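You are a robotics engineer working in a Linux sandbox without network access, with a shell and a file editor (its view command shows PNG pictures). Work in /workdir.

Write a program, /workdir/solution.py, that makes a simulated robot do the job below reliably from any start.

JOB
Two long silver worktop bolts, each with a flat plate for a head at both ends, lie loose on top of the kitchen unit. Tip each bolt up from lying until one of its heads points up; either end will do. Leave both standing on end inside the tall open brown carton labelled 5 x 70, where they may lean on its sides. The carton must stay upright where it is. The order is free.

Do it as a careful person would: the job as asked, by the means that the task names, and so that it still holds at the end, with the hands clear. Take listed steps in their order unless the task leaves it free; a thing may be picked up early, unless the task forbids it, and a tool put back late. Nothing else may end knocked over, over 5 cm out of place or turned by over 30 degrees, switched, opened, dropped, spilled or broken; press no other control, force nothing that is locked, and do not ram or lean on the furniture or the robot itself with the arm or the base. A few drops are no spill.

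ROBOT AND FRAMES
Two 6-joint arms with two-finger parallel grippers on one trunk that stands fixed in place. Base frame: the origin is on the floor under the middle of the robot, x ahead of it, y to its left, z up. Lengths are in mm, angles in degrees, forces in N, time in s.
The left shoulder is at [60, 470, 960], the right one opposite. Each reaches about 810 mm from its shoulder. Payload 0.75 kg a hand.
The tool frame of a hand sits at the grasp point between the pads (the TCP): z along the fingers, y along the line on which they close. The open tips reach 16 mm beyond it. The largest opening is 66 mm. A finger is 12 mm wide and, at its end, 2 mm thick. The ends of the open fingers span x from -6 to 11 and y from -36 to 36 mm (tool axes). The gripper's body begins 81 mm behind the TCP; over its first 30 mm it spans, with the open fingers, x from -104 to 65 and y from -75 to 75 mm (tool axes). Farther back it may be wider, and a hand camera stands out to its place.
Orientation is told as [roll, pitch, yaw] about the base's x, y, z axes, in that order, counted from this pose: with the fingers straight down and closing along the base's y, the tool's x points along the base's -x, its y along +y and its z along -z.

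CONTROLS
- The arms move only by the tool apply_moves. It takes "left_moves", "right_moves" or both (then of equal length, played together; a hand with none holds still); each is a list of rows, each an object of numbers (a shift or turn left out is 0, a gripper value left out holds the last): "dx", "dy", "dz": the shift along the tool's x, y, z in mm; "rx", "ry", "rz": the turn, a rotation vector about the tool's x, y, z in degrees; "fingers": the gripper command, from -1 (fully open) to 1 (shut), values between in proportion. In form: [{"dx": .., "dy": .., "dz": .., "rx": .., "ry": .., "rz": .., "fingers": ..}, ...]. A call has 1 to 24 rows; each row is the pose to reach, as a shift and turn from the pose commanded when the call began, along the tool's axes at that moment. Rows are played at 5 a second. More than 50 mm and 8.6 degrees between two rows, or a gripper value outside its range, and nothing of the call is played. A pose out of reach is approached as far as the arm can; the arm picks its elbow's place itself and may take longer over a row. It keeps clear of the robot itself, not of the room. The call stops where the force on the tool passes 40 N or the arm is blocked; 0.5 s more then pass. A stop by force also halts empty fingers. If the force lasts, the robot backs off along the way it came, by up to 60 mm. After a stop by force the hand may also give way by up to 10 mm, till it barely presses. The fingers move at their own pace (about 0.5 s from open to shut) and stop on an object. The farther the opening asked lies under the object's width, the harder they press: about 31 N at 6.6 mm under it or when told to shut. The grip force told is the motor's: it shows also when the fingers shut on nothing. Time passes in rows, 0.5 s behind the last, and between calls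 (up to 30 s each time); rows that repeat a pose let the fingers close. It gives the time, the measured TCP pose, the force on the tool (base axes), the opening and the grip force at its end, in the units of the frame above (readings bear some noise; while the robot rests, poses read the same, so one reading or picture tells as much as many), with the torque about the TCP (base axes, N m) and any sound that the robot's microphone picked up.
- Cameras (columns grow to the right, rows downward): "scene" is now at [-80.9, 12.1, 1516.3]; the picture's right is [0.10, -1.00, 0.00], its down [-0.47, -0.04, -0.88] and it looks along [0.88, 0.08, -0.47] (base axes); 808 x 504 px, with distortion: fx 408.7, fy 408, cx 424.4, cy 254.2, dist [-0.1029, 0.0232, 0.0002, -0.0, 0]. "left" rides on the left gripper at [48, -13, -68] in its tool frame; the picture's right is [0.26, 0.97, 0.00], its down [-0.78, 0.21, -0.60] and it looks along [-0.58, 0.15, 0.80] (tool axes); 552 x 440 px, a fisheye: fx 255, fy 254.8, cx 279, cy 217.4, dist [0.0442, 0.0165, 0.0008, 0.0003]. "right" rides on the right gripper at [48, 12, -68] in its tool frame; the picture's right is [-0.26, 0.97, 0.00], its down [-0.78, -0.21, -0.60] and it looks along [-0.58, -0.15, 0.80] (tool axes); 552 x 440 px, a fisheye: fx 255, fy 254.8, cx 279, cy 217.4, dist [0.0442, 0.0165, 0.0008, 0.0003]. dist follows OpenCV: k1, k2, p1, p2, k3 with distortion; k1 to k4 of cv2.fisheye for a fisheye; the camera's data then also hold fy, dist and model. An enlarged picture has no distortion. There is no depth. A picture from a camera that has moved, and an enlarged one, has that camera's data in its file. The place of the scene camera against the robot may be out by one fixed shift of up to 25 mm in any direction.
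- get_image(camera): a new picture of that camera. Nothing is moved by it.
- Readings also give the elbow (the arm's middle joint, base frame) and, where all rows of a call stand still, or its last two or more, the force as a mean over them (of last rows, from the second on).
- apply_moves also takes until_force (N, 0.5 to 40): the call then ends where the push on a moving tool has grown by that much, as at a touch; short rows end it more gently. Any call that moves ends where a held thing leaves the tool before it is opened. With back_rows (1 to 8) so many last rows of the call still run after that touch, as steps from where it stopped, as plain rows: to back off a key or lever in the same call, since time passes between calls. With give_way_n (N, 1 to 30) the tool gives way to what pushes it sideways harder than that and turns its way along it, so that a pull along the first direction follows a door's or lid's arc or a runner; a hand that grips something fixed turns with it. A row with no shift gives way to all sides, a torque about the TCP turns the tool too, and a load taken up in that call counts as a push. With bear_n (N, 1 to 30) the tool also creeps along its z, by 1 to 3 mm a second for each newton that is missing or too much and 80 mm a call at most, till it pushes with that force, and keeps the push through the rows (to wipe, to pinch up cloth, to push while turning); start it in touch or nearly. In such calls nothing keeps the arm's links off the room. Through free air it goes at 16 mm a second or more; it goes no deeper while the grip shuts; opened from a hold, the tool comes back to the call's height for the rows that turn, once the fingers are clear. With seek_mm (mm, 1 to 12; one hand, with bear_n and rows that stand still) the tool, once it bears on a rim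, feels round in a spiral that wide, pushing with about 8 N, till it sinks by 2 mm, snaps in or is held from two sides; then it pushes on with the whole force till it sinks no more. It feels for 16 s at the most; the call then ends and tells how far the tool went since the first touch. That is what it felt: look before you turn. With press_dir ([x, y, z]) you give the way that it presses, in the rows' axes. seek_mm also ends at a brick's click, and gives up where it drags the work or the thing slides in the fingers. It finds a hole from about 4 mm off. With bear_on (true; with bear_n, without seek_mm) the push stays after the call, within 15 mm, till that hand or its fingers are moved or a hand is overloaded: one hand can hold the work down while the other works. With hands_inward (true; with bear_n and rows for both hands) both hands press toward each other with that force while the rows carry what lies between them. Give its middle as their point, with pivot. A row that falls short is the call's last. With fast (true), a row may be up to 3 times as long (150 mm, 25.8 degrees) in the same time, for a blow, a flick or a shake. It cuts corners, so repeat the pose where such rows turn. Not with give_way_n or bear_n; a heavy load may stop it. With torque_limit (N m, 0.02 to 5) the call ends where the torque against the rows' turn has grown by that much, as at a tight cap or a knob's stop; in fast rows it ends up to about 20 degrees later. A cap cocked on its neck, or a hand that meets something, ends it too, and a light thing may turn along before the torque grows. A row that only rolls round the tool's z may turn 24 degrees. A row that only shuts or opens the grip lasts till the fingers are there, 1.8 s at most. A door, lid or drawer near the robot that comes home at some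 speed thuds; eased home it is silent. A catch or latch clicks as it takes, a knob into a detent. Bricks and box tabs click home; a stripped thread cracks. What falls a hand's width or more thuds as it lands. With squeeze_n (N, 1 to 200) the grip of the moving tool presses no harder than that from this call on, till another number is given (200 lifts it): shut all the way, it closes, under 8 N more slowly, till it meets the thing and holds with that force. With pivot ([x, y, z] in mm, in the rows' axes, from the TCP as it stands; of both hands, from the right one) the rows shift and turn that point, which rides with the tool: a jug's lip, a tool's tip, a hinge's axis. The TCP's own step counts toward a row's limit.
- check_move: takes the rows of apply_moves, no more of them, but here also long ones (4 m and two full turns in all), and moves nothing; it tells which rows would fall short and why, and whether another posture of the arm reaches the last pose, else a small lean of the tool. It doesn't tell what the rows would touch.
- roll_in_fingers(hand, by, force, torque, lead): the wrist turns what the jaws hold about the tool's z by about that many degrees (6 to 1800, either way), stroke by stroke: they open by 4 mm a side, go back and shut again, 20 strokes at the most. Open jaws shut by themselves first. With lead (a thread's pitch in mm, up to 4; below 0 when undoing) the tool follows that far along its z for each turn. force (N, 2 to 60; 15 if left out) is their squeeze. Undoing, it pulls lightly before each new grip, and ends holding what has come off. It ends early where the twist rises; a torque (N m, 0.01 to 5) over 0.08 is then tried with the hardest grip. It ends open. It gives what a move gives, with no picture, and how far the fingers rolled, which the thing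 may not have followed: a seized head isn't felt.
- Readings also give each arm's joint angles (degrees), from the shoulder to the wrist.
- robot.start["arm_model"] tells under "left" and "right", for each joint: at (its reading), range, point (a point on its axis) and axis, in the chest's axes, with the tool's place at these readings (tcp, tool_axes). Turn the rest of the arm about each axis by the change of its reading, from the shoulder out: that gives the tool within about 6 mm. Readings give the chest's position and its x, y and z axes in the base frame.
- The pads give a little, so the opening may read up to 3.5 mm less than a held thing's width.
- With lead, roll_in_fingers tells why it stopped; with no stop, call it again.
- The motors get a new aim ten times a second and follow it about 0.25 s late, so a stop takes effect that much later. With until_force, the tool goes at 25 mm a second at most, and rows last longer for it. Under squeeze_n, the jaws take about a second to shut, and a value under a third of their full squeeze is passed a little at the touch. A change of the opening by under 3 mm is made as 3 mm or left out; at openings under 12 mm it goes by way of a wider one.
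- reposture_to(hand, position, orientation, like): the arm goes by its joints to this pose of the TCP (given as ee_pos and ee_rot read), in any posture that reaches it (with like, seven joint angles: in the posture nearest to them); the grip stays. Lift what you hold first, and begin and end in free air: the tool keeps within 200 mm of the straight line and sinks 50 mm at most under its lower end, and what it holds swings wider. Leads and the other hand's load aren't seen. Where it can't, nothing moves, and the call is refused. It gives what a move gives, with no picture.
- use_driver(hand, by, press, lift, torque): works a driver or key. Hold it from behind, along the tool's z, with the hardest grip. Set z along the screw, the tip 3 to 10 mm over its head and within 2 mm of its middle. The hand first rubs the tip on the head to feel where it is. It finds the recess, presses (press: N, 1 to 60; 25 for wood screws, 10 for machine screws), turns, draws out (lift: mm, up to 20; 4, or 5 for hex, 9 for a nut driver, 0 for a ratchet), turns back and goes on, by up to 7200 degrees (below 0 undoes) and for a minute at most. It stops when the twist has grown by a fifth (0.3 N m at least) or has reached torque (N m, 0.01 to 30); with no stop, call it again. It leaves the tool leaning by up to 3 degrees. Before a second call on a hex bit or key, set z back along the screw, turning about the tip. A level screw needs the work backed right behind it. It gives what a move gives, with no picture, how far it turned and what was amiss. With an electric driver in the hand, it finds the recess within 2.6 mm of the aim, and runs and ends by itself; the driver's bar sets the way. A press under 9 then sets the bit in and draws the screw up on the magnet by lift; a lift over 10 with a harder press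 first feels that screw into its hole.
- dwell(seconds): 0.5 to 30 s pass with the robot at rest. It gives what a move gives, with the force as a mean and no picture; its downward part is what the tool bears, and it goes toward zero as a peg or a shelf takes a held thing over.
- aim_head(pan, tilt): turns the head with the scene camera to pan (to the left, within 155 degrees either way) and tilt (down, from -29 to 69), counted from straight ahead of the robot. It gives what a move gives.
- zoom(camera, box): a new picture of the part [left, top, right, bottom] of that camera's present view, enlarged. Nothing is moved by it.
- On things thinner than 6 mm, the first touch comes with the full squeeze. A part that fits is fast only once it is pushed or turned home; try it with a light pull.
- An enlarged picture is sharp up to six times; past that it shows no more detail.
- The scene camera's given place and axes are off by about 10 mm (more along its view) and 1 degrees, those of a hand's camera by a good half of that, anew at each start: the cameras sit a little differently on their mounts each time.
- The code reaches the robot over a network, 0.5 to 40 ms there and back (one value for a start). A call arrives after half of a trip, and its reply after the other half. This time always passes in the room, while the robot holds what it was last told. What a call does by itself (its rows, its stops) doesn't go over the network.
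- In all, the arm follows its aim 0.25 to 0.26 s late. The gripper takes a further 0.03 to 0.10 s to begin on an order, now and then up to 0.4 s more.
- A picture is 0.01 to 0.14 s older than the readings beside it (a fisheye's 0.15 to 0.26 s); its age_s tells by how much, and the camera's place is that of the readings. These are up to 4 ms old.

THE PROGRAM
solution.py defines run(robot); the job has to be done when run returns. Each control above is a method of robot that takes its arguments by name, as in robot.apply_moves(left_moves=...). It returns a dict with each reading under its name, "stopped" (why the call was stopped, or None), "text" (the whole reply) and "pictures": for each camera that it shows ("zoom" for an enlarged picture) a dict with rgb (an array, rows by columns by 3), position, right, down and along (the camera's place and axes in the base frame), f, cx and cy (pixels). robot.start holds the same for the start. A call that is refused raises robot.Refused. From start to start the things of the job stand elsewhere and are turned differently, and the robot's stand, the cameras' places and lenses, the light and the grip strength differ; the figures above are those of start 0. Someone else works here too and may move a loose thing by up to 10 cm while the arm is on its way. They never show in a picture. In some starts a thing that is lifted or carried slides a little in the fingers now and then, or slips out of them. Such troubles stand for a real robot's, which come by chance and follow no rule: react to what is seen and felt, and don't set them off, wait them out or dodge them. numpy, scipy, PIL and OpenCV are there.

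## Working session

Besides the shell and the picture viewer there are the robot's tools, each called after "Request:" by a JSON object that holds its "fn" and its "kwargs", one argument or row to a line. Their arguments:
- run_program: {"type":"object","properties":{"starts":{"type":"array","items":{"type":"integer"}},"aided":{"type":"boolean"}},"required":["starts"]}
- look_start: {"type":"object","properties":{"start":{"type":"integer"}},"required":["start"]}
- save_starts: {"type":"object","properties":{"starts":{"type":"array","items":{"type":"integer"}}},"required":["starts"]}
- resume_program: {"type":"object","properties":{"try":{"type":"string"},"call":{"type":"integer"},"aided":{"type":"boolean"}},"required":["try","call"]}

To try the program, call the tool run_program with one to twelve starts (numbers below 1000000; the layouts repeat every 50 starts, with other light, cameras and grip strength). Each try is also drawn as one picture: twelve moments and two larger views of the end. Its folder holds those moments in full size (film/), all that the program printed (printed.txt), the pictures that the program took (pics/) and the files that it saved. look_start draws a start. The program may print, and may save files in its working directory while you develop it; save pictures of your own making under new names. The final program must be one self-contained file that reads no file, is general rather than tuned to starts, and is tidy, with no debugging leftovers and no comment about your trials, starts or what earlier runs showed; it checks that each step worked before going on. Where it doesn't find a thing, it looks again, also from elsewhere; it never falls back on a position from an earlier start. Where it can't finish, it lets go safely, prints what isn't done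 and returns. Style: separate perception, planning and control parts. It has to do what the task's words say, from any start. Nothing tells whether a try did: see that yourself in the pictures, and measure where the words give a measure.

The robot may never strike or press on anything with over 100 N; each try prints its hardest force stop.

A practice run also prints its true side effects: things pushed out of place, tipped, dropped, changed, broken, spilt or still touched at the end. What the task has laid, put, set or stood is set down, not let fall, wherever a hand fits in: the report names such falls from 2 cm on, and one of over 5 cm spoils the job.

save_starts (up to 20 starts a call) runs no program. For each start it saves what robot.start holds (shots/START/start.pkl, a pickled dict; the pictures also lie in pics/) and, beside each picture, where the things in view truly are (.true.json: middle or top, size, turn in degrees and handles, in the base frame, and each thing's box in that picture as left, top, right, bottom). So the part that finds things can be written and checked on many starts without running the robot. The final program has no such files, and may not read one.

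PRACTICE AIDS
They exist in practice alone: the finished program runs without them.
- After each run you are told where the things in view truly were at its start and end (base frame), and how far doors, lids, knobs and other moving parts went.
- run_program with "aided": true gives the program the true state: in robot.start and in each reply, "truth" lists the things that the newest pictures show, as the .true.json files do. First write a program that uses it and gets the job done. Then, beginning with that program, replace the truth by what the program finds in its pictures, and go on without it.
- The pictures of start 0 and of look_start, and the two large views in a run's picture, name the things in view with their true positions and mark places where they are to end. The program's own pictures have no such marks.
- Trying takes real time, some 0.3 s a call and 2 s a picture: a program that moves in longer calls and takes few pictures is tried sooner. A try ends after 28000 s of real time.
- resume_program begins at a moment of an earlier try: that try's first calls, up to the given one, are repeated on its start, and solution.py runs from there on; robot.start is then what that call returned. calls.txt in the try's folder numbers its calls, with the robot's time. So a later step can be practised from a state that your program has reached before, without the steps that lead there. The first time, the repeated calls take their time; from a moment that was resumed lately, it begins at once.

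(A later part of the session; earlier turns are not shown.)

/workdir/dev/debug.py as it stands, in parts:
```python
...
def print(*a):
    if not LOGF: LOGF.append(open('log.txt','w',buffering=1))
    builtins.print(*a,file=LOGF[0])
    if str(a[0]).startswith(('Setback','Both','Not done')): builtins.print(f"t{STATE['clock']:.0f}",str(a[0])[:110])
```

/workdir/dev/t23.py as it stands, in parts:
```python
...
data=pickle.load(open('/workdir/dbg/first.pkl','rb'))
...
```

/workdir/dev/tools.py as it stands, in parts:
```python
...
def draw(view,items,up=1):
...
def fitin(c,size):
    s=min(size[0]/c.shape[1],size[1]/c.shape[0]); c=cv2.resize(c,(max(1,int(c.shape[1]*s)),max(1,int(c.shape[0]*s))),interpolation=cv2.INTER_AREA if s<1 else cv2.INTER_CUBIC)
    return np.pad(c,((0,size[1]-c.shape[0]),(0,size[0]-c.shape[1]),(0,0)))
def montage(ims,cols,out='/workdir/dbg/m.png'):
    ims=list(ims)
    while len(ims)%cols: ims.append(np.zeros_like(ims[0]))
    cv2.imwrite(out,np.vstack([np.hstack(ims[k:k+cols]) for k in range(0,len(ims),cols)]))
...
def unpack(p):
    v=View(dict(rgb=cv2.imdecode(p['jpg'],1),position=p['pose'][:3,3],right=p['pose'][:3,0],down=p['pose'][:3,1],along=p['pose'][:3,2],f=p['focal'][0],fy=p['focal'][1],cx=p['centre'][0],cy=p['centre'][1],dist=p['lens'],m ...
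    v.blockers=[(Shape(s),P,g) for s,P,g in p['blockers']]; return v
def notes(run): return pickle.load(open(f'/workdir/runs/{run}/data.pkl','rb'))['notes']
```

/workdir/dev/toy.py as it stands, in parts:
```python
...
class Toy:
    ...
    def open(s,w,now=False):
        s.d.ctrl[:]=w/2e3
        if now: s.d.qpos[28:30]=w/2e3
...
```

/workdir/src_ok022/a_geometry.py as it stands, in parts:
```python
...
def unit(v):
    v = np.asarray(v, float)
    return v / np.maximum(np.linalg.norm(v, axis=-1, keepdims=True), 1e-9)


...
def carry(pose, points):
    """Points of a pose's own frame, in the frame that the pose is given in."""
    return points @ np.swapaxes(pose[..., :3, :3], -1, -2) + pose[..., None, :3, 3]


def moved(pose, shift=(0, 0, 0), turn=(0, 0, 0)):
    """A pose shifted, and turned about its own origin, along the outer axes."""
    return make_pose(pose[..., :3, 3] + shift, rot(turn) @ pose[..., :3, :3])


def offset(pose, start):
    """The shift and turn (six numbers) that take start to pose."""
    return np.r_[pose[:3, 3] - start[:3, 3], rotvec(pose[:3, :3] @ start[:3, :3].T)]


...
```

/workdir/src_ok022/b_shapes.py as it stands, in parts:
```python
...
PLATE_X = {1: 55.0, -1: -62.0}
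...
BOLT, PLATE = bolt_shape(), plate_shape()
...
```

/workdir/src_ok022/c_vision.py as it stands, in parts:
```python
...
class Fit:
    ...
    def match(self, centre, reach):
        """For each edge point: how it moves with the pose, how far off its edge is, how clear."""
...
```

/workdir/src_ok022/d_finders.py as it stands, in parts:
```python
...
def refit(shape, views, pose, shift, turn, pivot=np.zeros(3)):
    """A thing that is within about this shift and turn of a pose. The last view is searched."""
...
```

View /workdir/runs/023_start100/film.png

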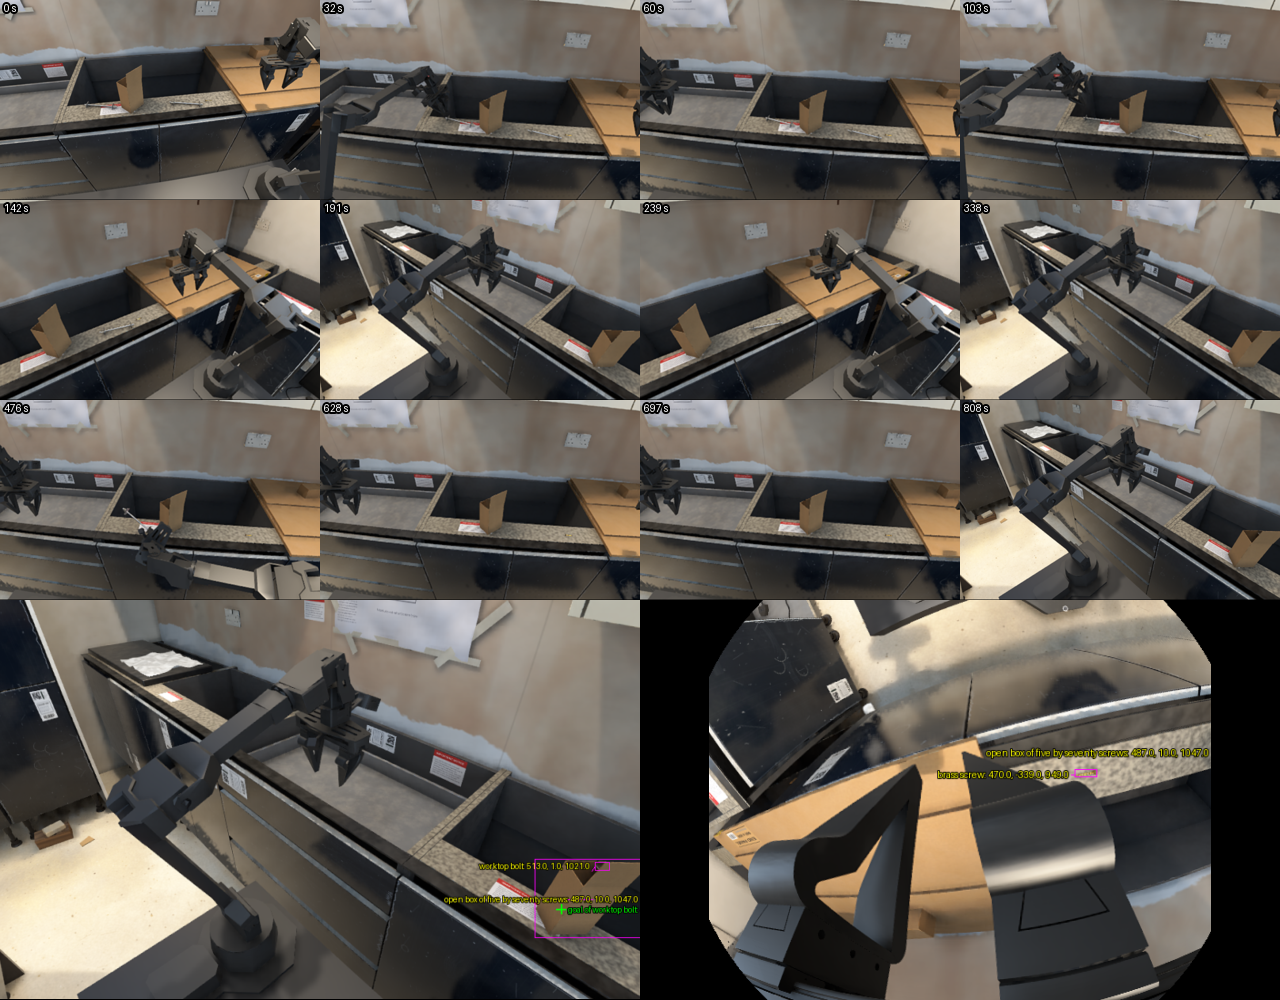

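```bash
cd /workdir/dev && cat t21.py debug.py show.py; python3 t21.py 023_start100 0 | head -60
```

```text
from tools import *
N=notes(sys.argv[1]); last=None
for k,x in enumerate(N):
    th=x['truth']; c=[t for t in th if 'box' in t['name']]; bs=[t for t in th if 'bolt' in t['name']]
    if not c: continue
    C=true_carton(c[0]); s=f"{c[0]['centre']} {c[0]['yaw']} t{c[0].get('tilt')} "+' '.join(f"{carry(inv(C),np.array([t['centre']],float))[0].round().tolist()} y{t['yaw']} t{t['tilt']}" for t in bs if t['centre'][2]>990 and np.linalg.norm(t['centre'][:2]-C[:2,3])<130)
    if s!=last and k>=int(sys.argv[2]): print(k,x['tag'],s)
    last=s

import pickle, time
np.set_printoptions(precision=1,suppress=True,linewidth=170)
LOG=[]; NOTES=[]; SETBACKS=[]; STATE={}
class Spy:
    def __init__(s,robot): s.r=robot; s.start=robot.start; s.Refused=robot.Refused; STATE['n']=0; STATE['truth']=robot.start.get('truth'); STATE['spy']=s; STATE['clock']=0
    def __getattr__(s,name):
        def call(**kw):
            r=getattr(s.r,name)(**kw); STATE['n']+=1
            if r.get('truth'): STATE['truth']=r['truth']
            if 'clock' in r: STATE['clock']=r['clock']
            return r
        return call
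def pack(v): return dict(jpg=cv2.imencode('.png',v.rgb)[1],pose=v.pose.copy(),focal=v.focal,centre=v.centre,lens=v.lens,fisheye=v.fisheye,blockers=[(sh.solids,p,g) for sh,p,g in v.blockers])
def note(tag,fit,views,shape,prior=None):
    print(f"#{len(NOTES)} c{STATE['n']} t{STATE['clock']:.0f} {tag}",'none' if not fit else f'{fit.score:.2f} n{fit.count}',offset(fit.pose,prior) if fit and prior is not None else '')
    NOTES.append(dict(tag=tag,pose=fit and fit.pose,score=fit and fit.score,prior=prior,views=[pack(v) for v in views],shape='BOLT' if shape is BOLT else 'CARTON',truth=STATE['truth']))
def truth_check(carton,pose):
    th=STATE['truth']
    if not th: return
    c=[t for t in th if 'box' in t['name']]; bs=[t for t in th if 'bolt' in t['name']]
    if not c or not bs: return
    c=c[0]; R=rot(c['yaw']*Z); C=make_pose(np.array([*c['centre'][:2],945.])-4*R[:,1],R); P=C@inv(carton)@pose
    b=min(bs,key=lambda t:np.linalg.norm(t['centre']-P[:3,3]))
    print('   vs truth: centre',P[:3,3]-b['centre'],'tilt',round(np.degrees(np.arcsin(abs(P[2,0]))),1),b['tilt'])
def dump(robot): pickle.dump(dict(notes=NOTES,log=LOG,truth=robot.start.get('truth')),open('data.pkl','wb'))
import builtins
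LOGF=[]
def print(*a):
    if not LOGF: LOGF.append(open('log.txt','w',buffering=1))
    builtins.print(*a,file=LOGF[0])
    if str(a[0]).startswith(('Setback','Both','Not done')): builtins.print(f"t{STATE['clock']:.0f}",str(a[0])[:110])
"""show.py cols size run:note[:view] ...   (view -1 default; suffix r = raw)"""
from tools import *
cols,size=int(sys.argv[1]),int(sys.argv[2]); ims=[]; cache={}
for a in sys.argv[3:]:
    raw=a.endswith('r'); f=a.rstrip('r').split(':'); 
    if f[0]: run=f[0].replace('_','_start')
    n=cache.setdefault(run,None) or notes(run); cache[run]=n; x=n[int(f[1])]; v=unpack(x['views'][int(f[2]) if len(f)>2 else -1])
    g=np.log(0.45)/np.log(np.clip(np.percentile(v.rgb,70),20,115)/255); v.rgb=(255*(v.rgb/255.)**g).astype(np.uint8)
    ims.append(label(fitin(draw(v,[] if raw or x['pose'] is None else [(globals()[x['shape']],x['pose'])],1),(size,size if v.size[0]<600 else size)),f"{run} #{f[1]} {x['tag']} {x['score'] or 0:.2f}"))
montage(ims,cols)
0 carton [487.0, 10.0, 1047.0] 133.0 t0 
101 in hand [487.0, 10.0, 1047.0] 133.0 t0 [-84.0, 91.0, 74.0] y107.0 t69
102 carton again [487.0, 10.0, 1047.0] 133.0 t0 [-84.0, 92.0, 74.0] y107.0 t69
103 in hand [487.0, 10.0, 1047.0] 133.0 t0 [-77.0, 103.0, 81.0] y118.0 t49
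104 before hand [487.0, 10.0, 1047.0] 133.0 t0 [-78.0, 103.0, 81.0] y118.0 t49
105 before hand [487.0, 10.0, 1047.0] 133.0 t0 [-78.0, 102.0, 81.0] y118.0 t49
108 in hand [487.0, 10.0, 1047.0] 133.0 t0 [-78.0, 103.0, 81.0] y118.0 t49
109 in hand [487.0, 10.0, 1047.0] 133.0 t0 [78.0, -50.0, 240.0] y132.0 t103
110 register [487.0, 10.0, 1047.0] 133.0 t0 [78.0, -50.0, 241.0] y132.0 t103
114 in hand [487.0, 10.0, 1047.0] 133.0 t0 [19.0, -1.0, 241.0] y119.0 t98
119 register [487.0, 10.0, 1047.0] 133.0 t0 [8.0, -2.0, 171.0] y123.0 t98
123 register [487.0, 10.0, 1047.0] 133.0 t0 [-22.0, -6.0, 76.0] y-2.0 t87
127 peek [487.0, 10.0, 1047.0] 133.0 t0 [-24.0, -9.0, 76.0] y-2.0 t86
```

```bash
cd /workdir/dev && python3 show.py 4 400 023_100:4:1 :7:1 :8:1 :10:1 :8:0r :12:0r :20:1 :20:0r; ls ../runs/023_start100 ../runs/023_start100/film; ls ../runs/023_start100/pics | head -30
```

```text
../runs/023_start100:
calls.txt
data.pkl
film
film.png
log.txt
pics
printed.txt
solution.py

../runs/023_start100/film:
00_0s.png
01_32s.png
02_60s.png
03_103s.png
04_142s.png
05_191s.png
06_239s.png
07_338s.png
08_476s.png
09_628s.png
10_697s.png
11_808s.png
000_left.json
000_left.png
000_right.json
000_right.png
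000_scene.json
000_scene.png
002_scene.json
002_scene.png
004_scene.json
004_scene.png
005_zoom.json
005_zoom.png
007_zoom.json
007_zoom.png
010_zoom.json
010_zoom.png
012_zoom.json
012_zoom.png
014_zoom.json
014_zoom.png
017_zoom.json
017_zoom.png
020_left.json
020_left.png
021_zoom.json
021_zoom.png
023_zoom.json
023_zoom.png
026_left.json
026_left.png
```

View /workdir/dbg/m.png

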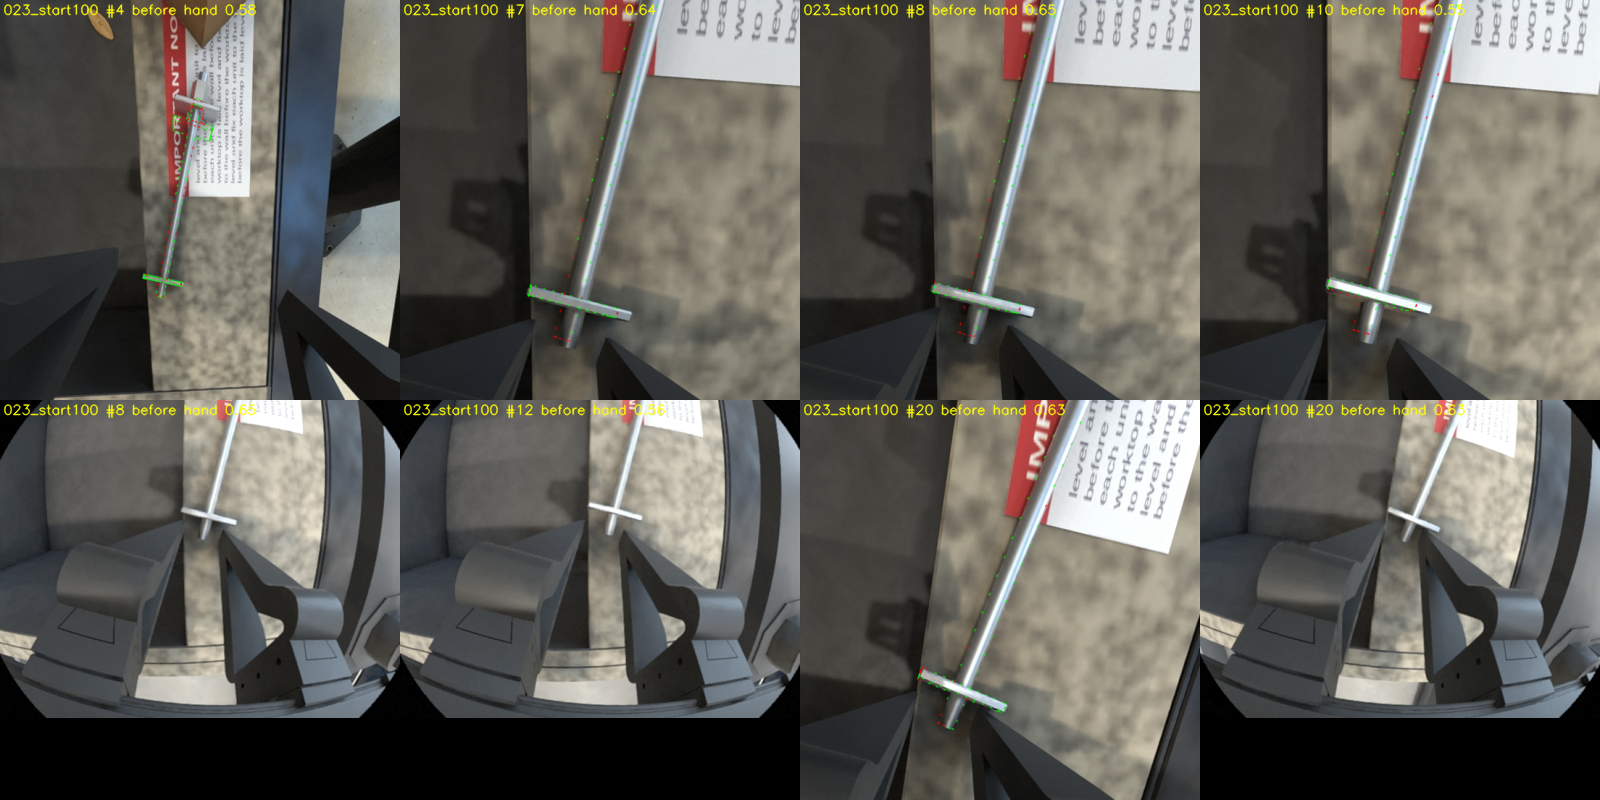

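```bash
cd /workdir/dev && cat > t41.py <<'EOF'
"""bolt truth before the lift and after each slip"""
from tools import *
import re,os
for d in sorted(glob.glob('/workdir/runs/0[12]*_start*')):
    if not os.path.exists(d+'/log.txt') or not os.path.exists(d+'/data.pkl'): continue
    L=open(d+'/log.txt').read().splitlines()
    if not any('held thing left' in l for l in L): continue
    D=pickle.load(open(d+'/data.pkl','rb')); N=D['notes']
    if not D['truth']: continue
    scr=[t['centre'][0] for t in D['truth'] if 'brass' in t['name']]
    k=0; where=None
    for l in L:
        m=re.match(r'#(\d+)',l)
        if m: k=int(m[1])
        if l.startswith('   t '): where=l
        if 'held thing left' in l and k+1<len(N):
            g=lambda n:[(t['centre'],t['yaw']) for t in n['truth'] if 'bolt' in t['name'] and t['centre'][2]<1000]
            a=g(N[k]); b=g(N[k+1]); gone=[x for x in a if x not in b]; new=[x for x in b if x not in a]
            print(d[14:],'rail',scr,gone,'->',new,where.strip()[:40])
EOF
python3 t41.py
```

```text
012_start4 rail [420.0] [([386.0, 159.0, 954.0], 90.0)] -> [([381.0, 171.0, 954.0], 88.0)] t 199.7 [ 384.1  249.5 1020.4]
014_start8 rail [420.0] [([419.0, -136.0, 953.0], -63.0)] -> [([424.0, -145.0, 953.0], -63.0)] t 171.7 [ 464.8 -223.  1011.1]
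015_start25 rail [370.0] [([379.0, 166.0, 953.0], 37.0)] -> [([379.0, 172.0, 953.0], 39.0)] t 187.5 [ 452.2  218.6 1008.8]
017_start26 rail [420.0] [([438.0, 149.0, 953.0], 80.0)] -> [([460.0, 173.0, 960.0], 93.0)] t 42.2 [ 455.8  251.9 1030.9]
017_start26 rail [420.0] [([460.0, 173.0, 960.0], 93.0)] -> [([437.0, 180.0, 953.0], 98.0)] t 77.0 [ 455.2  266.1 1017.3]
017_start26 rail [420.0] [([468.0, 153.0, 953.0], -86.0)] -> [([461.0, 170.0, 953.0], -66.0)] t 407.5 [ 461.4  251.9 1023.7]
017_start68 rail [420.0] [([404.0, 271.0, 953.0], 79.0)] -> [([406.0, 298.0, 953.0], 91.0)] t 42.8 [ 424.2  373.2 1035.3]
021_start53 rail [370.0] [([373.0, 240.0, 953.0], -129.0)] -> [([376.0, 245.0, 953.0], -129.0)] t 67.6 [ 432.8  310.5 1009.6]
022_start29 rail [370.0] [([369.0, -8.0, 953.0], -65.0)] -> [([364.0, -1.0, 953.0], -70.0)] t 165.1 [ 331.1   82.6 1008.5]
022_start29 rail [370.0] [([365.0, -3.0, 953.0], -70.0)] -> [([364.0, 5.0, 953.0], -70.0)] t 206.4 [ 335.2   84.4 1008.5]
022_start63 rail [420.0] [([419.0, 225.0, 953.0], 76.0)] -> [([420.0, 231.0, 953.0], 77.0)] t 43.1 [ 441.9  316.  1008.3]
022_start67 rail [370.0] [([369.0, -411.0, 953.0], 93.0)] -> [([373.0, -415.0, 953.0], 92.0)] t 42.2 [ 373.2 -503.6 1002.3]
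022_start67 rail [370.0] [([373.0, -361.0, 953.0], 91.0)] -> [([375.0, -404.0, 953.0], 96.0)] t 109.3 [ 375.4 -464.9 1033.2]
023_start100 rail [470.0] [([502.0, 152.0, 953.0], -103.0)] -> [([515.0, 163.0, 953.0], -94.0)] t 86.9 [ 524.1  251.  1022.1]
023_start100 rail [470.0] [([514.0, 161.0, 953.0], -94.0)] -> [([519.0, 130.0, 568.0], -97.0)] t 120.2 [ 522.2  267.1 1032.4]
023_start100 rail [470.0] [([463.0, -225.0, 953.0], 76.0)] -> [([455.0, -266.0, 953.0], 72.0)] t 209.6 [ 437.8 -327.5 1037. ]
023_start100 rail [470.0] [([456.0, -264.0, 953.0], 72.0)] -> [([459.0, -273.0, 953.0], 74.0)] t 298.8 [ 427.8 -352.9 1014.4]
023_start107 rail [470.0] [([495.0, 168.0, 953.0], 102.0)] -> [([494.0, 186.0, 953.0], 104.0)] t 176.6 [ 476.9  267.5 1024.9]
023_start107 rail [470.0] [([494.0, 186.0, 953.0], 104.0)] -> [([495.0, 197.0, 953.0], 105.0)] t 216.1 [ 474.4  278.9 1010.1]
023_start107 rail [470.0] [([495.0, 197.0, 953.0], 105.0)] -> [([495.0, 205.0, 953.0], 105.0)] t 253.6 [ 473.1  287.8 1009.8]
```

```bash
cd /workdir/dev && cat t22.py t23.py | head -70; cat > t42.py <<'EOF'
from tools import *
x=notes('023_start100')[4]; V=[unpack(v) for v in x['views']]; P=x['prior']; end=-1; pv=PLATE_X[end]*X
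def rep(f): return f'{f.score:.2f}/{f.support:.0f} {offset(f.pose,P).round(0)} plate {(carry(f.pose,pv[None])-carry(P,pv[None]))[0].round(0)}'
a=refit(BOLT,V,P,50,8,pv); print(rep(a)); b=refit(BOLT,V,a.pose,20,5,pv); print(rep(b))
ims=[fitin(draw(V[1],[(BOLT,b.pose)],1),(700,700))]
sight=unit(carry(b.pose,pv[None])[0]-V[1].eye); best=[]
for d in range(-30,11,5):
    f=refit(BOLT,V,moved(b.pose,d*sight),6,5,pv); print(d,rep(f)); best.append(f)
f=max(best,key=lambda f:f.support); ims.append(fitin(draw(V[1],[(BOLT,f.pose)],1),(700,700))); montage(ims,2)
EOF
python3 t42.py
```

```text
"""first looks of a hand at a bolt: compare searches"""
from tools import *
import os
def first_looks():
    for d in sorted(glob.glob('/workdir/runs/01[2-9]_start*'))+sorted(glob.glob('/workdir/runs/0[2-9]?_start*')):
        if not os.path.exists(d+'/data.pkl'): continue
        run=os.path.basename(d); ns=notes(run); lines=open(d+'/log.txt').read().splitlines() if os.path.exists(d+'/log.txt') else []
        for i,l in enumerate(lines):
            if l.startswith('pick') and i+1<len(lines) and 'before hand' in lines[i+1]:
                k=int(lines[i+1].split()[0][1:]); yield run,k,int(l.split()[2]),ns[k]
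if __name__=='__main__':
    out=[(r,k,e,{a:b for a,b in n.items()}) for r,k,e,n in first_looks()]
    pickle.dump(out,open('/workdir/dbg/first.pkl','wb'))
    for r,k,e,n in out: print(r,k,e,round(n['score'],2),offset(n['pose'],n['prior']).round(0))
from tools import *
data=pickle.load(open('/workdir/dbg/first.pkl','rb'))
def refit2(shape, views, pose, shift, turn, pivot, keep):
    view, spot = views[-1], make_pose(carry(pose, pivot[None])[0])
    sight = unit(spot[:3, 3] - view.eye)
    turns = grid(*[(0, -0.7, 0.7)] * 3) * turn
    if turn > 5: turns = np.vstack([turns, turns[1:] / 2])
    depths = np.arange(-(shift // 10), shift // 10 + 1) * 10 * shift / max(shift, 10)
    seeds = [moved(spot, depth * sight, vector) @ inv(spot) @ pose for vector in turns for depth in depths]
    grain = max(0.5, 1.6 / view.scale(spot[:3, 3]))
    starts = sweep(view, shape, seeds, shift + 4, grain, None, keep, pivot)
    fits=[Fit(shape,views,s,[shift / 2] * 3 + [turn / 2] * 3, pose, pivot) for s in starts]
    return fits
for r,k,e,n in data:
    if not r.startswith('016') and n['score']>0.55 or '013_start8' in r: continue
    views=[unpack(v) for v in n['views']]; pv=PLATE_X[e]*X
    t=time.time(); fits=refit2(BOLT,views,n['prior'],45,8,pv,24); t=time.time()-t
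    print(r,k,round(n['score'],2),f'{t:.1f}s',' '.join(f'{f.score:.2f}' for f in fits))
    b=max(fits[:8],key=lambda f:f.support); g=refit(BOLT,views,b.pose,20,5,pv)
    print('     second stage',round(g.score,2),offset(g.pose,n['prior']).round(0), 'best of 24', offset(max(fits,key=lambda f:f.support).pose,n['prior']).round(0))
0.56/97 [ -5. -18.  20.  -0.  -5.  -1.] plate [ -3. -16.  15.]
0.58/113 [ -5. -18.  19.  -1.  -5.  -2.] plate [ -2. -17.  14.]
-30 0.56/95 [  8. -18.  -2.  -2.  -6.  -2.] plate [ 11. -17.  -8.]
-25 0.58/104 [  7. -18.  -2.  -1.  -5.  -2.] plate [  9. -17.  -6.]
-20 0.58/110 [  5. -18.   3.  -0.  -5.  -1.] plate [  7. -17.  -2.]
-15 0.56/102 [  3. -18.   6.   0.  -5.  -1.] plate [  5. -17.   1.]
-10 0.56/94 [ -2. -18.  14.  -0.  -6.  -1.] plate [  2. -17.   8.]
-5 0.57/100 [ -2. -18.  15.   0.  -6.  -1.] plate [  1. -17.   9.]
0 0.58/112 [ -5. -18.  19.  -1.  -5.  -2.] plate [ -2. -17.  14.]
5 0.56/97 [ -5. -18.  20.  -1.  -4.  -2.] plate [ -3. -17.  16.]
10 0.55/91 [-10. -18.  29.  -0.  -6.  -1.] plate [ -7. -17.  23.]
```

View /workdir/dbg/m.png

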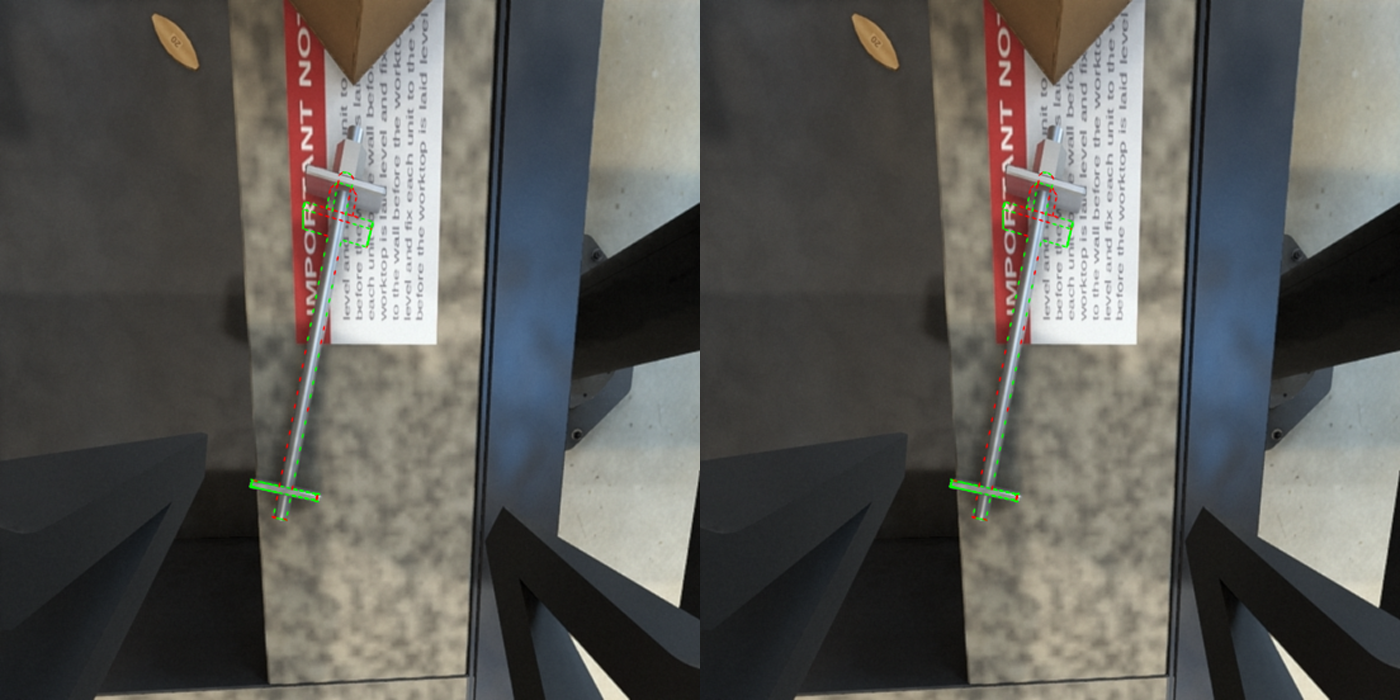

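```bash
cd /workdir/dev && cat > t43.py <<'EOF'
"""near looks (second look of a pick): narrow vs deep search"""
from tools import *
import os,re
ds=sorted(glob.glob('/workdir/runs/018_start*')+glob.glob('/workdir/runs/02[123]_start*'))[int(sys.argv[1])::2]
for d in ds:
    run=os.path.basename(d); N=notes(run); L=open(d+'/log.txt').read().splitlines(); out=[]
    for i,l in enumerate(L):
        if not l.startswith('pick'): continue
        end=int(l.split()[2]); ks=[]
        for m in L[i+1:]:
            if 'before hand' in m: ks.append(int(m.split()[0][1:]))
            elif 'still lying' not in m: break
        for k in ks[1:3]:
            x=N[k]; V=[unpack(v) for v in x['views']]; P=x['prior']; pv=PLATE_X[end]*X
            a=refit(BOLT,V,P,6,3,pv); sight=unit(carry(P,pv[None])[0]-V[1].eye)
            bs=[refit(BOLT,V,moved(a.pose,dd*sight),6,3,pv) for dd in (-16,-8,8,16)]
            b=max(bs,key=lambda f:f.support); dd=(carry(b.pose,pv[None])-carry(a.pose,pv[None]))[0]@sight
            if b.support>a.support and abs(dd)>3: out.append(f'#{k} {a.score:.2f}/{a.support:.0f}->{b.score:.2f}/{b.support:.0f} d{dd:.0f}')
            else: out.append('.')
    print(run,' '.join(out),flush=True)
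EOF
(timeout 550 python3 t43.py 0 > /tmp/a.txt & timeout 550 python3 t43.py 1 > /tmp/b.txt; wait); cat /tmp/a.txt /tmp/b.txt
```

```text
018_start29 . . . . . . . . . . . . . . . . . . . . . .
018_start51 . . . .
018_start53 . . #34 0.21/-17->0.20/-14 d-15 . .
018_start55 #6 0.54/48->0.54/49 d17 . . .
018_start57 #6 0.43/32->0.45/37 d-7 #7 0.42/28->0.47/37 d-16 . . #47 0.59/60->0.62/66 d-5 .
018_start59 . . . .
021_start11 . . #45 0.64/72->0.66/76 d3 .
021_start53 #6 0.40/14->0.39/19 d-8 . . #21 0.64/66->0.67/74 d9 #22 0.61/60->0.63/63 d16 . .
021_start55 #6 0.49/39->0.54/50 d16 . . .
022_start29 . . . . . . #53 0.57/52->0.58/53 d-5 .
022_start60 #6 0.06/-52->0.07/-47 d-8 . . #44 0.63/63->0.65/66 d4 .
022_start63 . . . . . .
022_start65 . . . .
022_start67 . #7 0.56/50->0.55/52 d16 #14 0.12/-32->0.11/-30 d-16 . #23 0.59/56->0.60/61 d15 #31 0.61/60->0.61/63 d8 #32 0.58/51->0.58/56 d16 . .
022_start70 . #7 0.56/52->0.62/63 d5 . #35 0.58/50->0.63/61 d17
023_start100 #6 0.59/58->0.67/76 d-15 #7 0.64/66->0.68/72 d-15 . . . . . #45 0.60/59->0.59/60 d16 #62 0.61/60->0.59/62 d9 #63 0.63/64->0.62/65 d16 . .
023_start102 . #7 0.70/69->0.70/72 d6 #39 0.21/-18->0.22/-14 d-7 . .
023_start104 #6 0.13/-32->0.15/-23 d-17 . . . .
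023_start106 . . #89 0.58/55->0.62/65 d8 #90 0.59/54->0.61/58 d7
023_start108 #6 0.15/-32->0.17/-25 d-15 . . #41 0.63/74->0.65/76 d3 .
023_start110 #6 0.03/-55->0.04/-53 d-17 . . . .
018_start50 . . . .
018_start52 . . . .
018_start54 . . . .
018_start56 . . . .
018_start58 #6 0.18/-29->0.19/-21 d-15 . . . .
018_start78 . . . .
021_start29 . . . . #70 0.57/51->0.57/52 d5 .
021_start54 . . . .
021_start56 . . . .
022_start53 #6 0.33/4->0.36/14 d-9 #13 0.60/57->0.61/60 d7 . . .
022_start62 . . . .
022_start64 . . . .
022_start66 . . . .
022_start69 . . . .
022_start71 #6 0.04/-47->0.05/-41 d-17 . #16 0.61/60->0.66/68 d4 . .
023_start101 . . #34 0.23/-16->0.25/-8 d8 . .
023_start103 . . . .
023_start105 . . . #35 0.61/57->0.61/59 d15
023_start107 #6 0.24/-9->0.28/-0 d-17 . . . . . . #55 0.65/82->0.66/83 d-3 . . .
023_start109 . . . .
023_start111 . . #34 0.60/61->0.62/68 d16 .
```

```bash
cd /workdir; cut -c1-150 runs/023_start106/log.txt | grep -v 'register\|lying\|carton again\|before hand' | head -130; cd dev; python3 t21.py 023_start106 0
```

```text
mount 0.74 [ 8.7 -1.6 -2.4]
mount 0.73 [-5.2 -7.2 -2.8]
#0 c5 t5 carton 0.86 n164 
#1 c7 t8 carton 0.86 n158 
pick left -1 -0.15 [0. 0. 0.]
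pinch miss: out, up, aside [ 2.3 -2.3 -0.2] 
pinch miss: out, up, aside [ 0.4 -2.3  0.1] 
opening 4.8
#11 c43 t48 in hand 0.69 n122 [ 1.3  1.2  0.6 -0.2  0.1  0. ]
held [-0.5  0.3 -2.2  0.1 -0.5 -0.3]
deliver left -0.09 -1.39
#12 c47 t58 in hand 0.78 n122 [ 0.   0.2 -0.  -0.1  0.1  0.1]
held [-0.5  0.4 -2.1  0.1 -0.5 -0.2]
#16 c55 t65 stereo 0.73 n175 [-5.2 -2.7  5.9  2.8 -2.7  1.3]
   vs truth: centre [-10.6  -1.6   7.9] tilt 83.2 96
slide [ 0. -0.  0.]
placing -0.09 sight 0.8 side 100.0 foot [[-15.3   3.    1.5]] up [ -7.4 -10.7 134.4]
#17 c61 t75 in hand 0.76 n122 [-0.   0.2 -0.1 -0.1  0.1  0.1]
held [-0.5  0.3 -2.2  0.1 -0.5 -0.1]
#21 c67 t82 stereo 0.77 n122 [ 0.6 -0.4  0.7 -0.5 -0.3  0. ]
   vs truth: centre [-11.9   0.9   8.2] tilt 81.1 99
   foot miss [-0.1  0.6  1.1]
#25 c74 t91 stereo 0.72 n46 [ 0.1  1.6 -0.1  0.1 -0.1 -0.2]
   foot miss [ 1.6  0.6 -5.5]
#29 c81 t102 stereo 0.00 n0 [0. 0. 0. 0. 0. 0.]
   foot miss [ 3.   0.  12.1]
   foot miss [ 3.   0.  12.1]
lookout right -0.97
#30 c86 t119 peek 0.62 n167 [-13.9   6.2   7.   -1.8   1.4  -1.1]
Setback: the bolt does not get down to the carton's floor.
deliver left -0.15 -2.33
#32 c94 t132 in hand 0.72 n116 [-0.1  0.1 -0.6 -5.3 -0.  -2.3]
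held [-0.2 -0.8 -2.7  5.8 -0.6 -0.1]
#36 c100 t139 stereo 0.70 n128 [ 6.9 -0.4  2.7  0.1 -2.5 10.5]
   vs truth: centre [-12.4  -1.8   8.1] tilt 80.3 99
slide [ 0.  -1.4  5.7]
placing -0.21 sight 0.73 side 110.0 foot [[18.6  1.7  4.5]] up [  7.4 -10.7 134.4]
#37 c106 t148 in hand 0.76 n115 [-0.4 -2.3  0.2 -3.1 -0.1 -3.5]
held [-0.3 -1.4 -2.   9.8 -0.9 -0.1]
#41 c112 t155 stereo 0.67 n114 [ 1.   0.6 -0.8 -0.1 -0.   0. ]
   vs truth: centre [-12.    0.4   8.3] tilt 81.6 98
   foot miss [-0.7  3.4 -0.9]
#42 c116 t159 in hand 0.75 n115 [-0.3 -2.4  0.2 -3.4 -0.1 -3.7]
held [-0.3 -1.4 -2.1 10.2 -0.9 -0.1]
#46 c122 t165 stereo 0.68 n110 [ 1.6 -1.3  0.3 -0.   0.   0.2]
   vs truth: centre [-12.2   0.8   8.8] tilt 81.4 98
   foot miss [-0.8 -1.3  0.6]
#50 c129 t175 stereo 0.64 n44 [0.9 1.  0.1 0.4 0.1 0.3]
   foot miss [ 0.5 -1.3 -6.2]
#54 c136 t185 stereo 0.35 n27 [0.3 1.1 0.1 0.1 0.  0.1]
   foot miss [ 4.4 -1.5 10.7]
   foot miss [ 4.4 -1.5 10.7]
lookout right -1.01
#55 c140 t200 peek 0.80 n167 [-2.7  1.9  5.1  0.2 -0.8 -1.7]
Setback: the bolt does not get down to the carton's floor.
deliver left -1.17 -2.39
watch post -0.68 [ 295.3 -220.8 1173.1]
#58 c150 t215 in hand 0.77 n148 [-0.7 -2.3  9.8 -8.4 -7.7 -6.9]
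held [-5.8 -1.7 -4.2 16.2 -8.3 -1.2]
Setback: the bolt has slid in the fingers.
deliver left -1.18 -2.39
watch post -0.68 [ 254.5 -194.4 1163.9]
#61 c159 t228 in hand 0.76 n148 [-0.1 -0.   0.2 -0.2 -0.  -0.2]
held [-5.9 -1.8 -4.  16.5 -8.3 -1.2]
#66 c166 t236 stereo 0.63 n307 [18.3  1.3 -9.7  1.2 -0.4  1.3]
   vs truth: centre [-1.2  0.8  2.4] tilt 74.1 105
slide [ 0. -0.  0.]
placing -1.18 sight 0.87 side 100.0 foot [[18.6  1.7  1.5]] up [  7.4 -10.7 134.4]
#67 c170 t243 in hand 0.79 n146 [-0.2  0.1  0.5 -1.   0.  -0.5]
held [-6.  -2.  -3.8 17.3 -8.3 -1.2]
#72 c177 t250 stereo 0.71 n226 [ 0.9 -4.4 -0.3  0.  -0.6  0. ]
   vs truth: centre [-0.7 -0.4  0.2] tilt 73.3 106
   foot miss [ 1.6 -1.5 -0.6]
#77 c185 t259 stereo 0.71 n124 [-0.8  0.3 -0.4  0.1  0.   0.1]
   vs truth: centre [-0.7 -0.6  0.7] tilt 73.4 106
   foot miss [-1.2  0.9  0.8]
#82 c193 t270 stereo 0.44 n29 [-1.3  1.4 -1.4 -0.  -0.  -0. ]
   foot miss [ 1.6 -0.3  4.3]
   foot miss [ 0.8 -0.7  4.1]
lookout right -0.99
#83 c204 t293 peek 0.65 n162 [-2.7  6.7  9.3 -0.9  2.8 -0.6]
#84 c205 t293 standing 0.47 n155 
    support 30 foot 11.4
   vs truth: centre [ 1.2 -4.2  1.9] tilt 67.4 66
pick right -1 -3.32 [ 0. 10.  0.]
pinch miss: out, up, aside [ 0.1 -1.9  0.5] 
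opening 4.8
#92 c231 t336 in hand 0.71 n138 [ 0.5 -2.  -1.2  0.4  0.1 -0.3]
held [ 1.7  0.2 -2.7 -0.1 11.1 -0.4]
deliver right -3.18 -3.5
#93 c235 t347 in hand 0.74 n140 [-0.4  0.2  1.4  2.3 -0.1  1. ]
held [ 1.8  0.3 -1.4 -2.6 11.  -0.3]
#97 c241 t354 stereo 0.73 n293 [ 1.7  0.9  6.   1.2  4.2 -3. ]
   vs truth: centre [-0.1  0.2  1.7] tilt 63.3 116
slide [ 0.1  0.3 -0.2]
placing -2.87 sight 0.87 side 300.0 foot [[25.4 -8.8 12. ]] up [-12.1  -0.9 134.5]
#98 c247 t364 in hand 0.75 n128 [-0.5  0.1  1.4  3.4 -0.1  1.2]
held [ 1.8  0.5 -1.4 -4.  10.8 -0.3]
#102 c253 t370 stereo 0.72 n141 [ 2.3  0.7 -1.2 -0.6 -0.1 -0.2]
   vs truth: centre [ 2.8 -1.  -1. ] tilt 66.4 113
   foot miss [ 1.9 -1.8 -1.7]
#106 c260 t380 stereo 0.75 n82 [ 0.8  0.6  0.1 -0.3  0.  -0.3]
   vs truth: centre [ 2.6 -1.  -1.7] tilt 66.2 113
   foot miss [ 2.7  0.2 -0.4]
#110 c267 t390 stereo 0.37 n27 [-0.2  0.6 -0.4  0.  -0.  -0. ]
   foot miss [ 2.9  0.4 10.5]
   foot miss [ 2.9  0.4 10.5]
lookout right -1.03
#111 c273 t404 peek 0.79 n167 [ 0.9 18.7  9.6 -1.7  0.8 -1.2]
#112 c274 t404 standing 0.44 n160 
    support 26 foot 13.7
   vs truth: centre [ 0.9 -1.6  1.7] tilt 69.4 66
#113 c274 t404 standing none 
    support by silver 326
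Both bolts stand in the carton.
0 carton [396.0, -72.0, 1047.0] 115.0 t0 
12 in hand [396.0, -72.0, 1047.0] 115.0 t0 [98.0, -30.0, 244.0] y-55.0 t96
17 in hand [396.0, -72.0, 1047.0] 115.0 t0 [12.0, -15.0, 234.0] y-84.0 t99
22 register [396.0, -72.0, 1047.0] 115.0 t0 [2.0, -12.0, 160.0] y-87.0 t98
26 register [398.0, -73.0, 1048.0] 115.0 t1 [-22.0, -14.0, 80.0] y-176.0 t89
30 peek [396.0, -72.0, 1047.0] 115.0 t0 
32 in hand [396.0, -72.0, 1047.0] 115.0 t0 [97.0, -24.0, 243.0] y-51.0 t99
37 in hand [396.0, -72.0, 1047.0] 115.0 t0 [15.0, -13.0, 232.0] y-77.0 t98
42 in hand [396.0, -72.0, 1047.0] 115.0 t0 [11.0, -11.0, 233.0] y-78.0 t98
43 register [396.0, -72.0, 1047.0] 115.0 t0 [11.0, -11.0, 233.0] y-77.0 t98
47 register [396.0, -72.0, 1047.0] 115.0 t0 [1.0, -11.0, 158.0] y-79.0 t97
51 register [397.0, -71.0, 1047.0] 115.0 t0 [21.0, -17.0, 80.0] y-157.0 t90
55 peek [397.0, -71.0, 1047.0] 115.0 t0 
57 carton before hand [397.0, -71.0, 1047.0] 115.0 t0 [84.0, -36.0, 239.0] y-77.0 t104
60 carton before hand [397.0, -71.0, 1047.0] 115.0 t0 [109.0, -46.0, 237.0] y-71.0 t105
62 register [397.0, -71.0, 1047.0] 115.0 t0 [109.0, -47.0, 237.0] y-72.0 t105
67 in hand [397.0, -71.0, 1047.0] 115.0 t0 [32.0, -10.0, 237.0] y-75.0 t106
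68 register [397.0, -71.0, 1047.0] 115.0 t0 [31.0, -9.0, 238.0] y-75.0 t106
73 register [397.0, -71.0, 1047.0] 115.0 t0 [15.0, -4.0, 172.0] y-77.0 t106
78 register [397.0, -71.0, 1047.0] 115.0 t0 [28.0, -9.0, 76.0] y-142.0 t90
83 peek [397.0, -72.0, 1047.0] 115.0 t0 [-4.0, 4.0, 70.0] y96.0 t66
98 in hand [397.0, -72.0, 1047.0] 115.0 t0 [-35.0, -3.0, 234.0] y119.0 t113 [-4.0, 4.0, 70.0] y96.0 t66
99 register [397.0, -72.0, 1047.0] 115.0 t0 [-35.0, -3.0, 235.0] y119.0 t113 [-4.0, 4.0, 70.0] y96.0 t66
103 register [397.0, -72.0, 1047.0] 115.0 t0 [-4.0, -2.0, 170.0] y118.0 t113 [-4.0, 4.0, 70.0] y96.0 t66
107 register [397.0, -72.0, 1047.0] 115.0 t0 [23.0, -10.0, 99.0] y101.0 t98 [13.0, -10.0, 76.0] y131.0 t80
111 peek [397.0, -71.0, 1047.0] 114.0 t0 [20.0, -18.0, 83.0] y149.0 t98 [-5.0, -5.0, 71.0] y115.0 t66
```

```bash
cd /workdir && cut -c1-150 runs/023_start107/log.txt | grep -v 'register\|lying\|carton again\|before hand' | tail -42; cd dev; python3 t21.py 023_start107 0; cut -c1-150 ../runs/023_start101/log.txt | grep -B12 -A8 flip;  cut -c1-150 ../runs/023_start105/log.txt | grep -B14 -A12 'not to be'
```

```text
opening 5.0
   t 216.1 [ 474.4  278.9 1010.1] 
Setback: the left arm stopped short: stopped in row 6 (left hand): the held thing left the tool; the commanded pose is now the measured one.
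The bolt has slipped out of the fingers.
pick left 1 -0.53 [ 0. -5.  0.]
pinch miss: out, up, aside [-2.  -2.2 -1.8] 
opening 5.0
   t 253.6 [ 473.1  287.8 1009.8] 
Setback: the left arm stopped short: stopped in row 6 (left hand): the held thing left the tool; the commanded pose is now the measured one.
The bolt has slipped out of the fingers.
pick left 1 -0.32 [0. 0. 0.]
pinch miss: out, up, aside [-3.   1.7 -1. ] 
opening 5.0
#65 c204 t291 in hand 0.65 n155 [ 1.1  2.1  0.1 -0.5  0.   0.5]
held [-2.8 -0.2  1.3 -0.9  1.2  0.3]
deliver left -0.5 -1.39
#66 c208 t302 in hand 0.75 n154 [ 0.2 -0.5 -1.  -0.6  0.  -0.5]
held [-3.1  0.2  0.3 -1.7  1.2  0.1]
#70 c214 t309 stereo 0.67 n405 [-3.9 -4.  -3.3  1.5  3.   5. ]
   vs truth: centre [-1.5 -0.9  0.8] tilt 75.0 105
slide [0.3 0.6 0.9]
placing -0.54 sight 0.73 side 90.0 foot [[20.8 -2.3  6. ]] up [  4.4  -6.5 134.8]
#71 c221 t320 in hand 0.75 n154 [ 0.2 -0.5 -1.   0.2 -0.   0. ]
held [-3.2  0.3  0.3 -1.6  1.  -0.1]
#75 c227 t327 stereo 0.65 n367 [-2.9 -2.   2.3 -0.  -0.1 -0.1]
   vs truth: centre [-5.1 -0.9  2.3] tilt 73.2 107
   foot miss [-1.6 -0.9  0.5]
#79 c234 t337 stereo 0.72 n209 [ 1.3  1.4 -0.2  0.2  0.3 -0.5]
   vs truth: centre [-2.1 -0.4  1. ] tilt 73.8 106
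   foot miss [ 2.9  0.3 -5. ]
#83 c241 t347 stereo 0.00 n0 [0. 0. 0. 0. 0. 0.]
   foot miss [ 3.2 -1.   5.8]
   foot miss [ 1.6 -0.4  4.5]
lookout right -1.38
#84 c251 t368 peek 0.69 n155 [ 4.9  4.5  1.8 -1.4  1.2  0.8]
#85 c252 t368 standing 0.68 n132 
    support 57 foot 9.2
   vs truth: centre [  1.7   7.8 -10.5] tilt 88.9 91
#86 c252 t368 standing 0.56 n34 
    support 14 foot 8.9
    support by silver 286
Both bolts stand in the carton.
0 carton [474.0, -1.0, 1047.0] 87.0 t0 
17 in hand [474.0, -1.0, 1047.0] 87.0 t0 [-118.0, -5.0, 244.0] y90.0 t107
22 in hand [474.0, -1.0, 1047.0] 87.0 t0 [-35.0, -2.0, 237.0] y88.0 t106
23 register [474.0, -1.0, 1047.0] 87.0 t0 [-35.0, -2.0, 237.0] y89.0 t106
27 register [474.0, -1.0, 1047.0] 87.0 t0 [-14.0, -2.0, 168.0] y90.0 t106
31 register [474.0, -1.0, 1047.0] 87.0 t0 [-26.0, -4.0, 78.0] y148.0 t92
35 peek [474.0, -1.0, 1047.0] 87.0 t0 [-27.0, -7.0, 76.0] y155.0 t92
66 in hand [474.0, -1.0, 1047.0] 87.0 t0 [-27.0, -7.0, 76.0] y155.0 t92 [125.0, 10.0, 239.0] y83.0 t105
67 register [474.0, -1.0, 1047.0] 87.0 t0 [-27.0, -7.0, 76.0] y155.0 t92 [125.0, 10.0, 239.0] y82.0 t105
71 in hand [474.0, -1.0, 1047.0] 87.0 t0 [-27.0, -7.0, 76.0] y155.0 t92 [41.0, -2.0, 237.0] y89.0 t107
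72 register [474.0, -1.0, 1047.0] 87.0 t0 [-27.0, -7.0, 76.0] y155.0 t92 [41.0, -2.0, 237.0] y88.0 t107
76 register [474.0, -1.0, 1047.0] 87.0 t0 [-27.0, -7.0, 76.0] y155.0 t92 [21.0, -5.0, 166.0] y88.0 t106
80 register [474.0, -1.0, 1047.0] 87.0 t0 [-27.0, -7.0, 76.0] y155.0 t92 [25.0, -13.0, 86.0] y70.0 t92
84 peek [474.0, -1.0, 1047.0] 87.0 t0 [-27.0, -7.0, 76.0] y154.0 t92 [26.0, -12.0, 87.0] y70.0 t91
#43 c120 t187 in hand 0.72 n154 [ 0.8  1.   0.4 -0.3  0.1 -0.1]
held [-0.2 -0.1 -2.9  0.1 -0.7  0.2]
deliver left -0.98 -1.19
#44 c124 t198 in hand 0.76 n152 [-0.  -0.   0.1  0.6  0.   0.2]
held [-0.2 -0.3 -2.8  0.7 -0.7  0.1]
#45 c130 t205 register 0.84 n232 
#46 c130 t205 register 0.86 n232 
#47 c130 t205 register 0.85 n232 
#48 c130 t205 stereo 0.80 n290 [ 1.1  2.1  5.  -3.   6.5  2.3]
   vs truth: centre [ 0.2 -0.6  1.3] tilt 72.6 106
slide [-0.9  2.1  0.7]
placing -1.16 sight 0.67 side 130.0 foot [[20.9  7.5  3. ]] up [-11.   -5.1 134.5]
Setback: the left wrist would have to flip.
#49 c132 t209 carton again 0.86 n232 [-0.1  0.1  0.  -0.4 -0.4  0. ]
deliver left -1.42 -1.19
#50 c136 t219 in hand 0.60 n154 [ 0.3  2.5 -0.1 -1.3 -0.   1.7]
held [-0.   0.2 -3.1 -1.7 -0.5  0.3]
#51 c140 t230 before hand 0.66 n334 [-2.8  1.3 -3.7  5.7  0.2 -0.4]
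#52 c143 t234 before hand 0.78 n152 [ 0.5 -1.8 -0.2  0.  -0.4 -0. ]
#53 c149 t240 before hand 0.78 n151 [-0.3 -2.1  0.3  0.1  0.   0. ]
#54 c152 t243 before hand 0.72 n138 [ 0.7 -1.7  0.6  0.   0.1  0.6]
#41 c117 t174 register 0.81 n232 
#42 c117 t174 register 0.83 n232 
#43 c117 t174 register 0.81 n187 
#44 c117 t174 stereo 0.60 n478 [-0.5 -6.9  2.   0.6 -1.6  2.1]
   vs truth: centre [-1.3 -1.  -0. ] tilt 66.0 114
slide [ 0. -0.  0.]
placing -0.67 sight 0.8 side 120.0 foot [[13.  -4.6  3. ]] up [  4.4  -6.5 134.8]
#45 c125 t188 in hand 0.81 n144 [ 0.1  0.1 -0.1  2.5 -0.   1.1]
held [ 0.5  0.5 -3.3 -3.4  4.4 -0.2]
#46 c132 t195 register 0.84 n221 
#47 c132 t195 register 0.83 n232 
#48 c132 t195 register 0.84 n232 
#49 c132 t195 register 0.81 n187 
#50 c132 t195 stereo 0.36 n556 [ 1.8 -2.   4.6 -0.2 -1.   0.1]
Setback: the held bolt is not to be seen over the carton.
#51 c135 t201 carton again 0.84 n232 [ 0.1 -0.   0.1 -0.6 -0.1  0. ]
deliver left -0.88 -1.25
#52 c139 t209 in hand 0.78 n142 [0.1 0.3 0.2 1.1 0.  0.7]
held [ 0.4  0.4 -2.9 -2.   4.5 -0.1]
#53 c145 t216 register 0.85 n232 
#54 c145 t216 register 0.83 n232 
#55 c145 t216 register 0.85 n232 
#56 c145 t216 stereo 0.76 n218 [10.7  5.9  4.4  0.6 -2.4  0.8]
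   vs truth: centre [ 1.5  0.4 -1.7] tilt 73.6 106
slide [ 0. -0.  0.]
placing -0.68 sight 0.8 side 120.0 foot [[13.  -4.6  3. ]] up [  4.4  -6.5 134.8]
#57 c149 t224 in hand 0.82 n144 [ 0.2  0.2 -0.2  2.5  0.   1.1]
```

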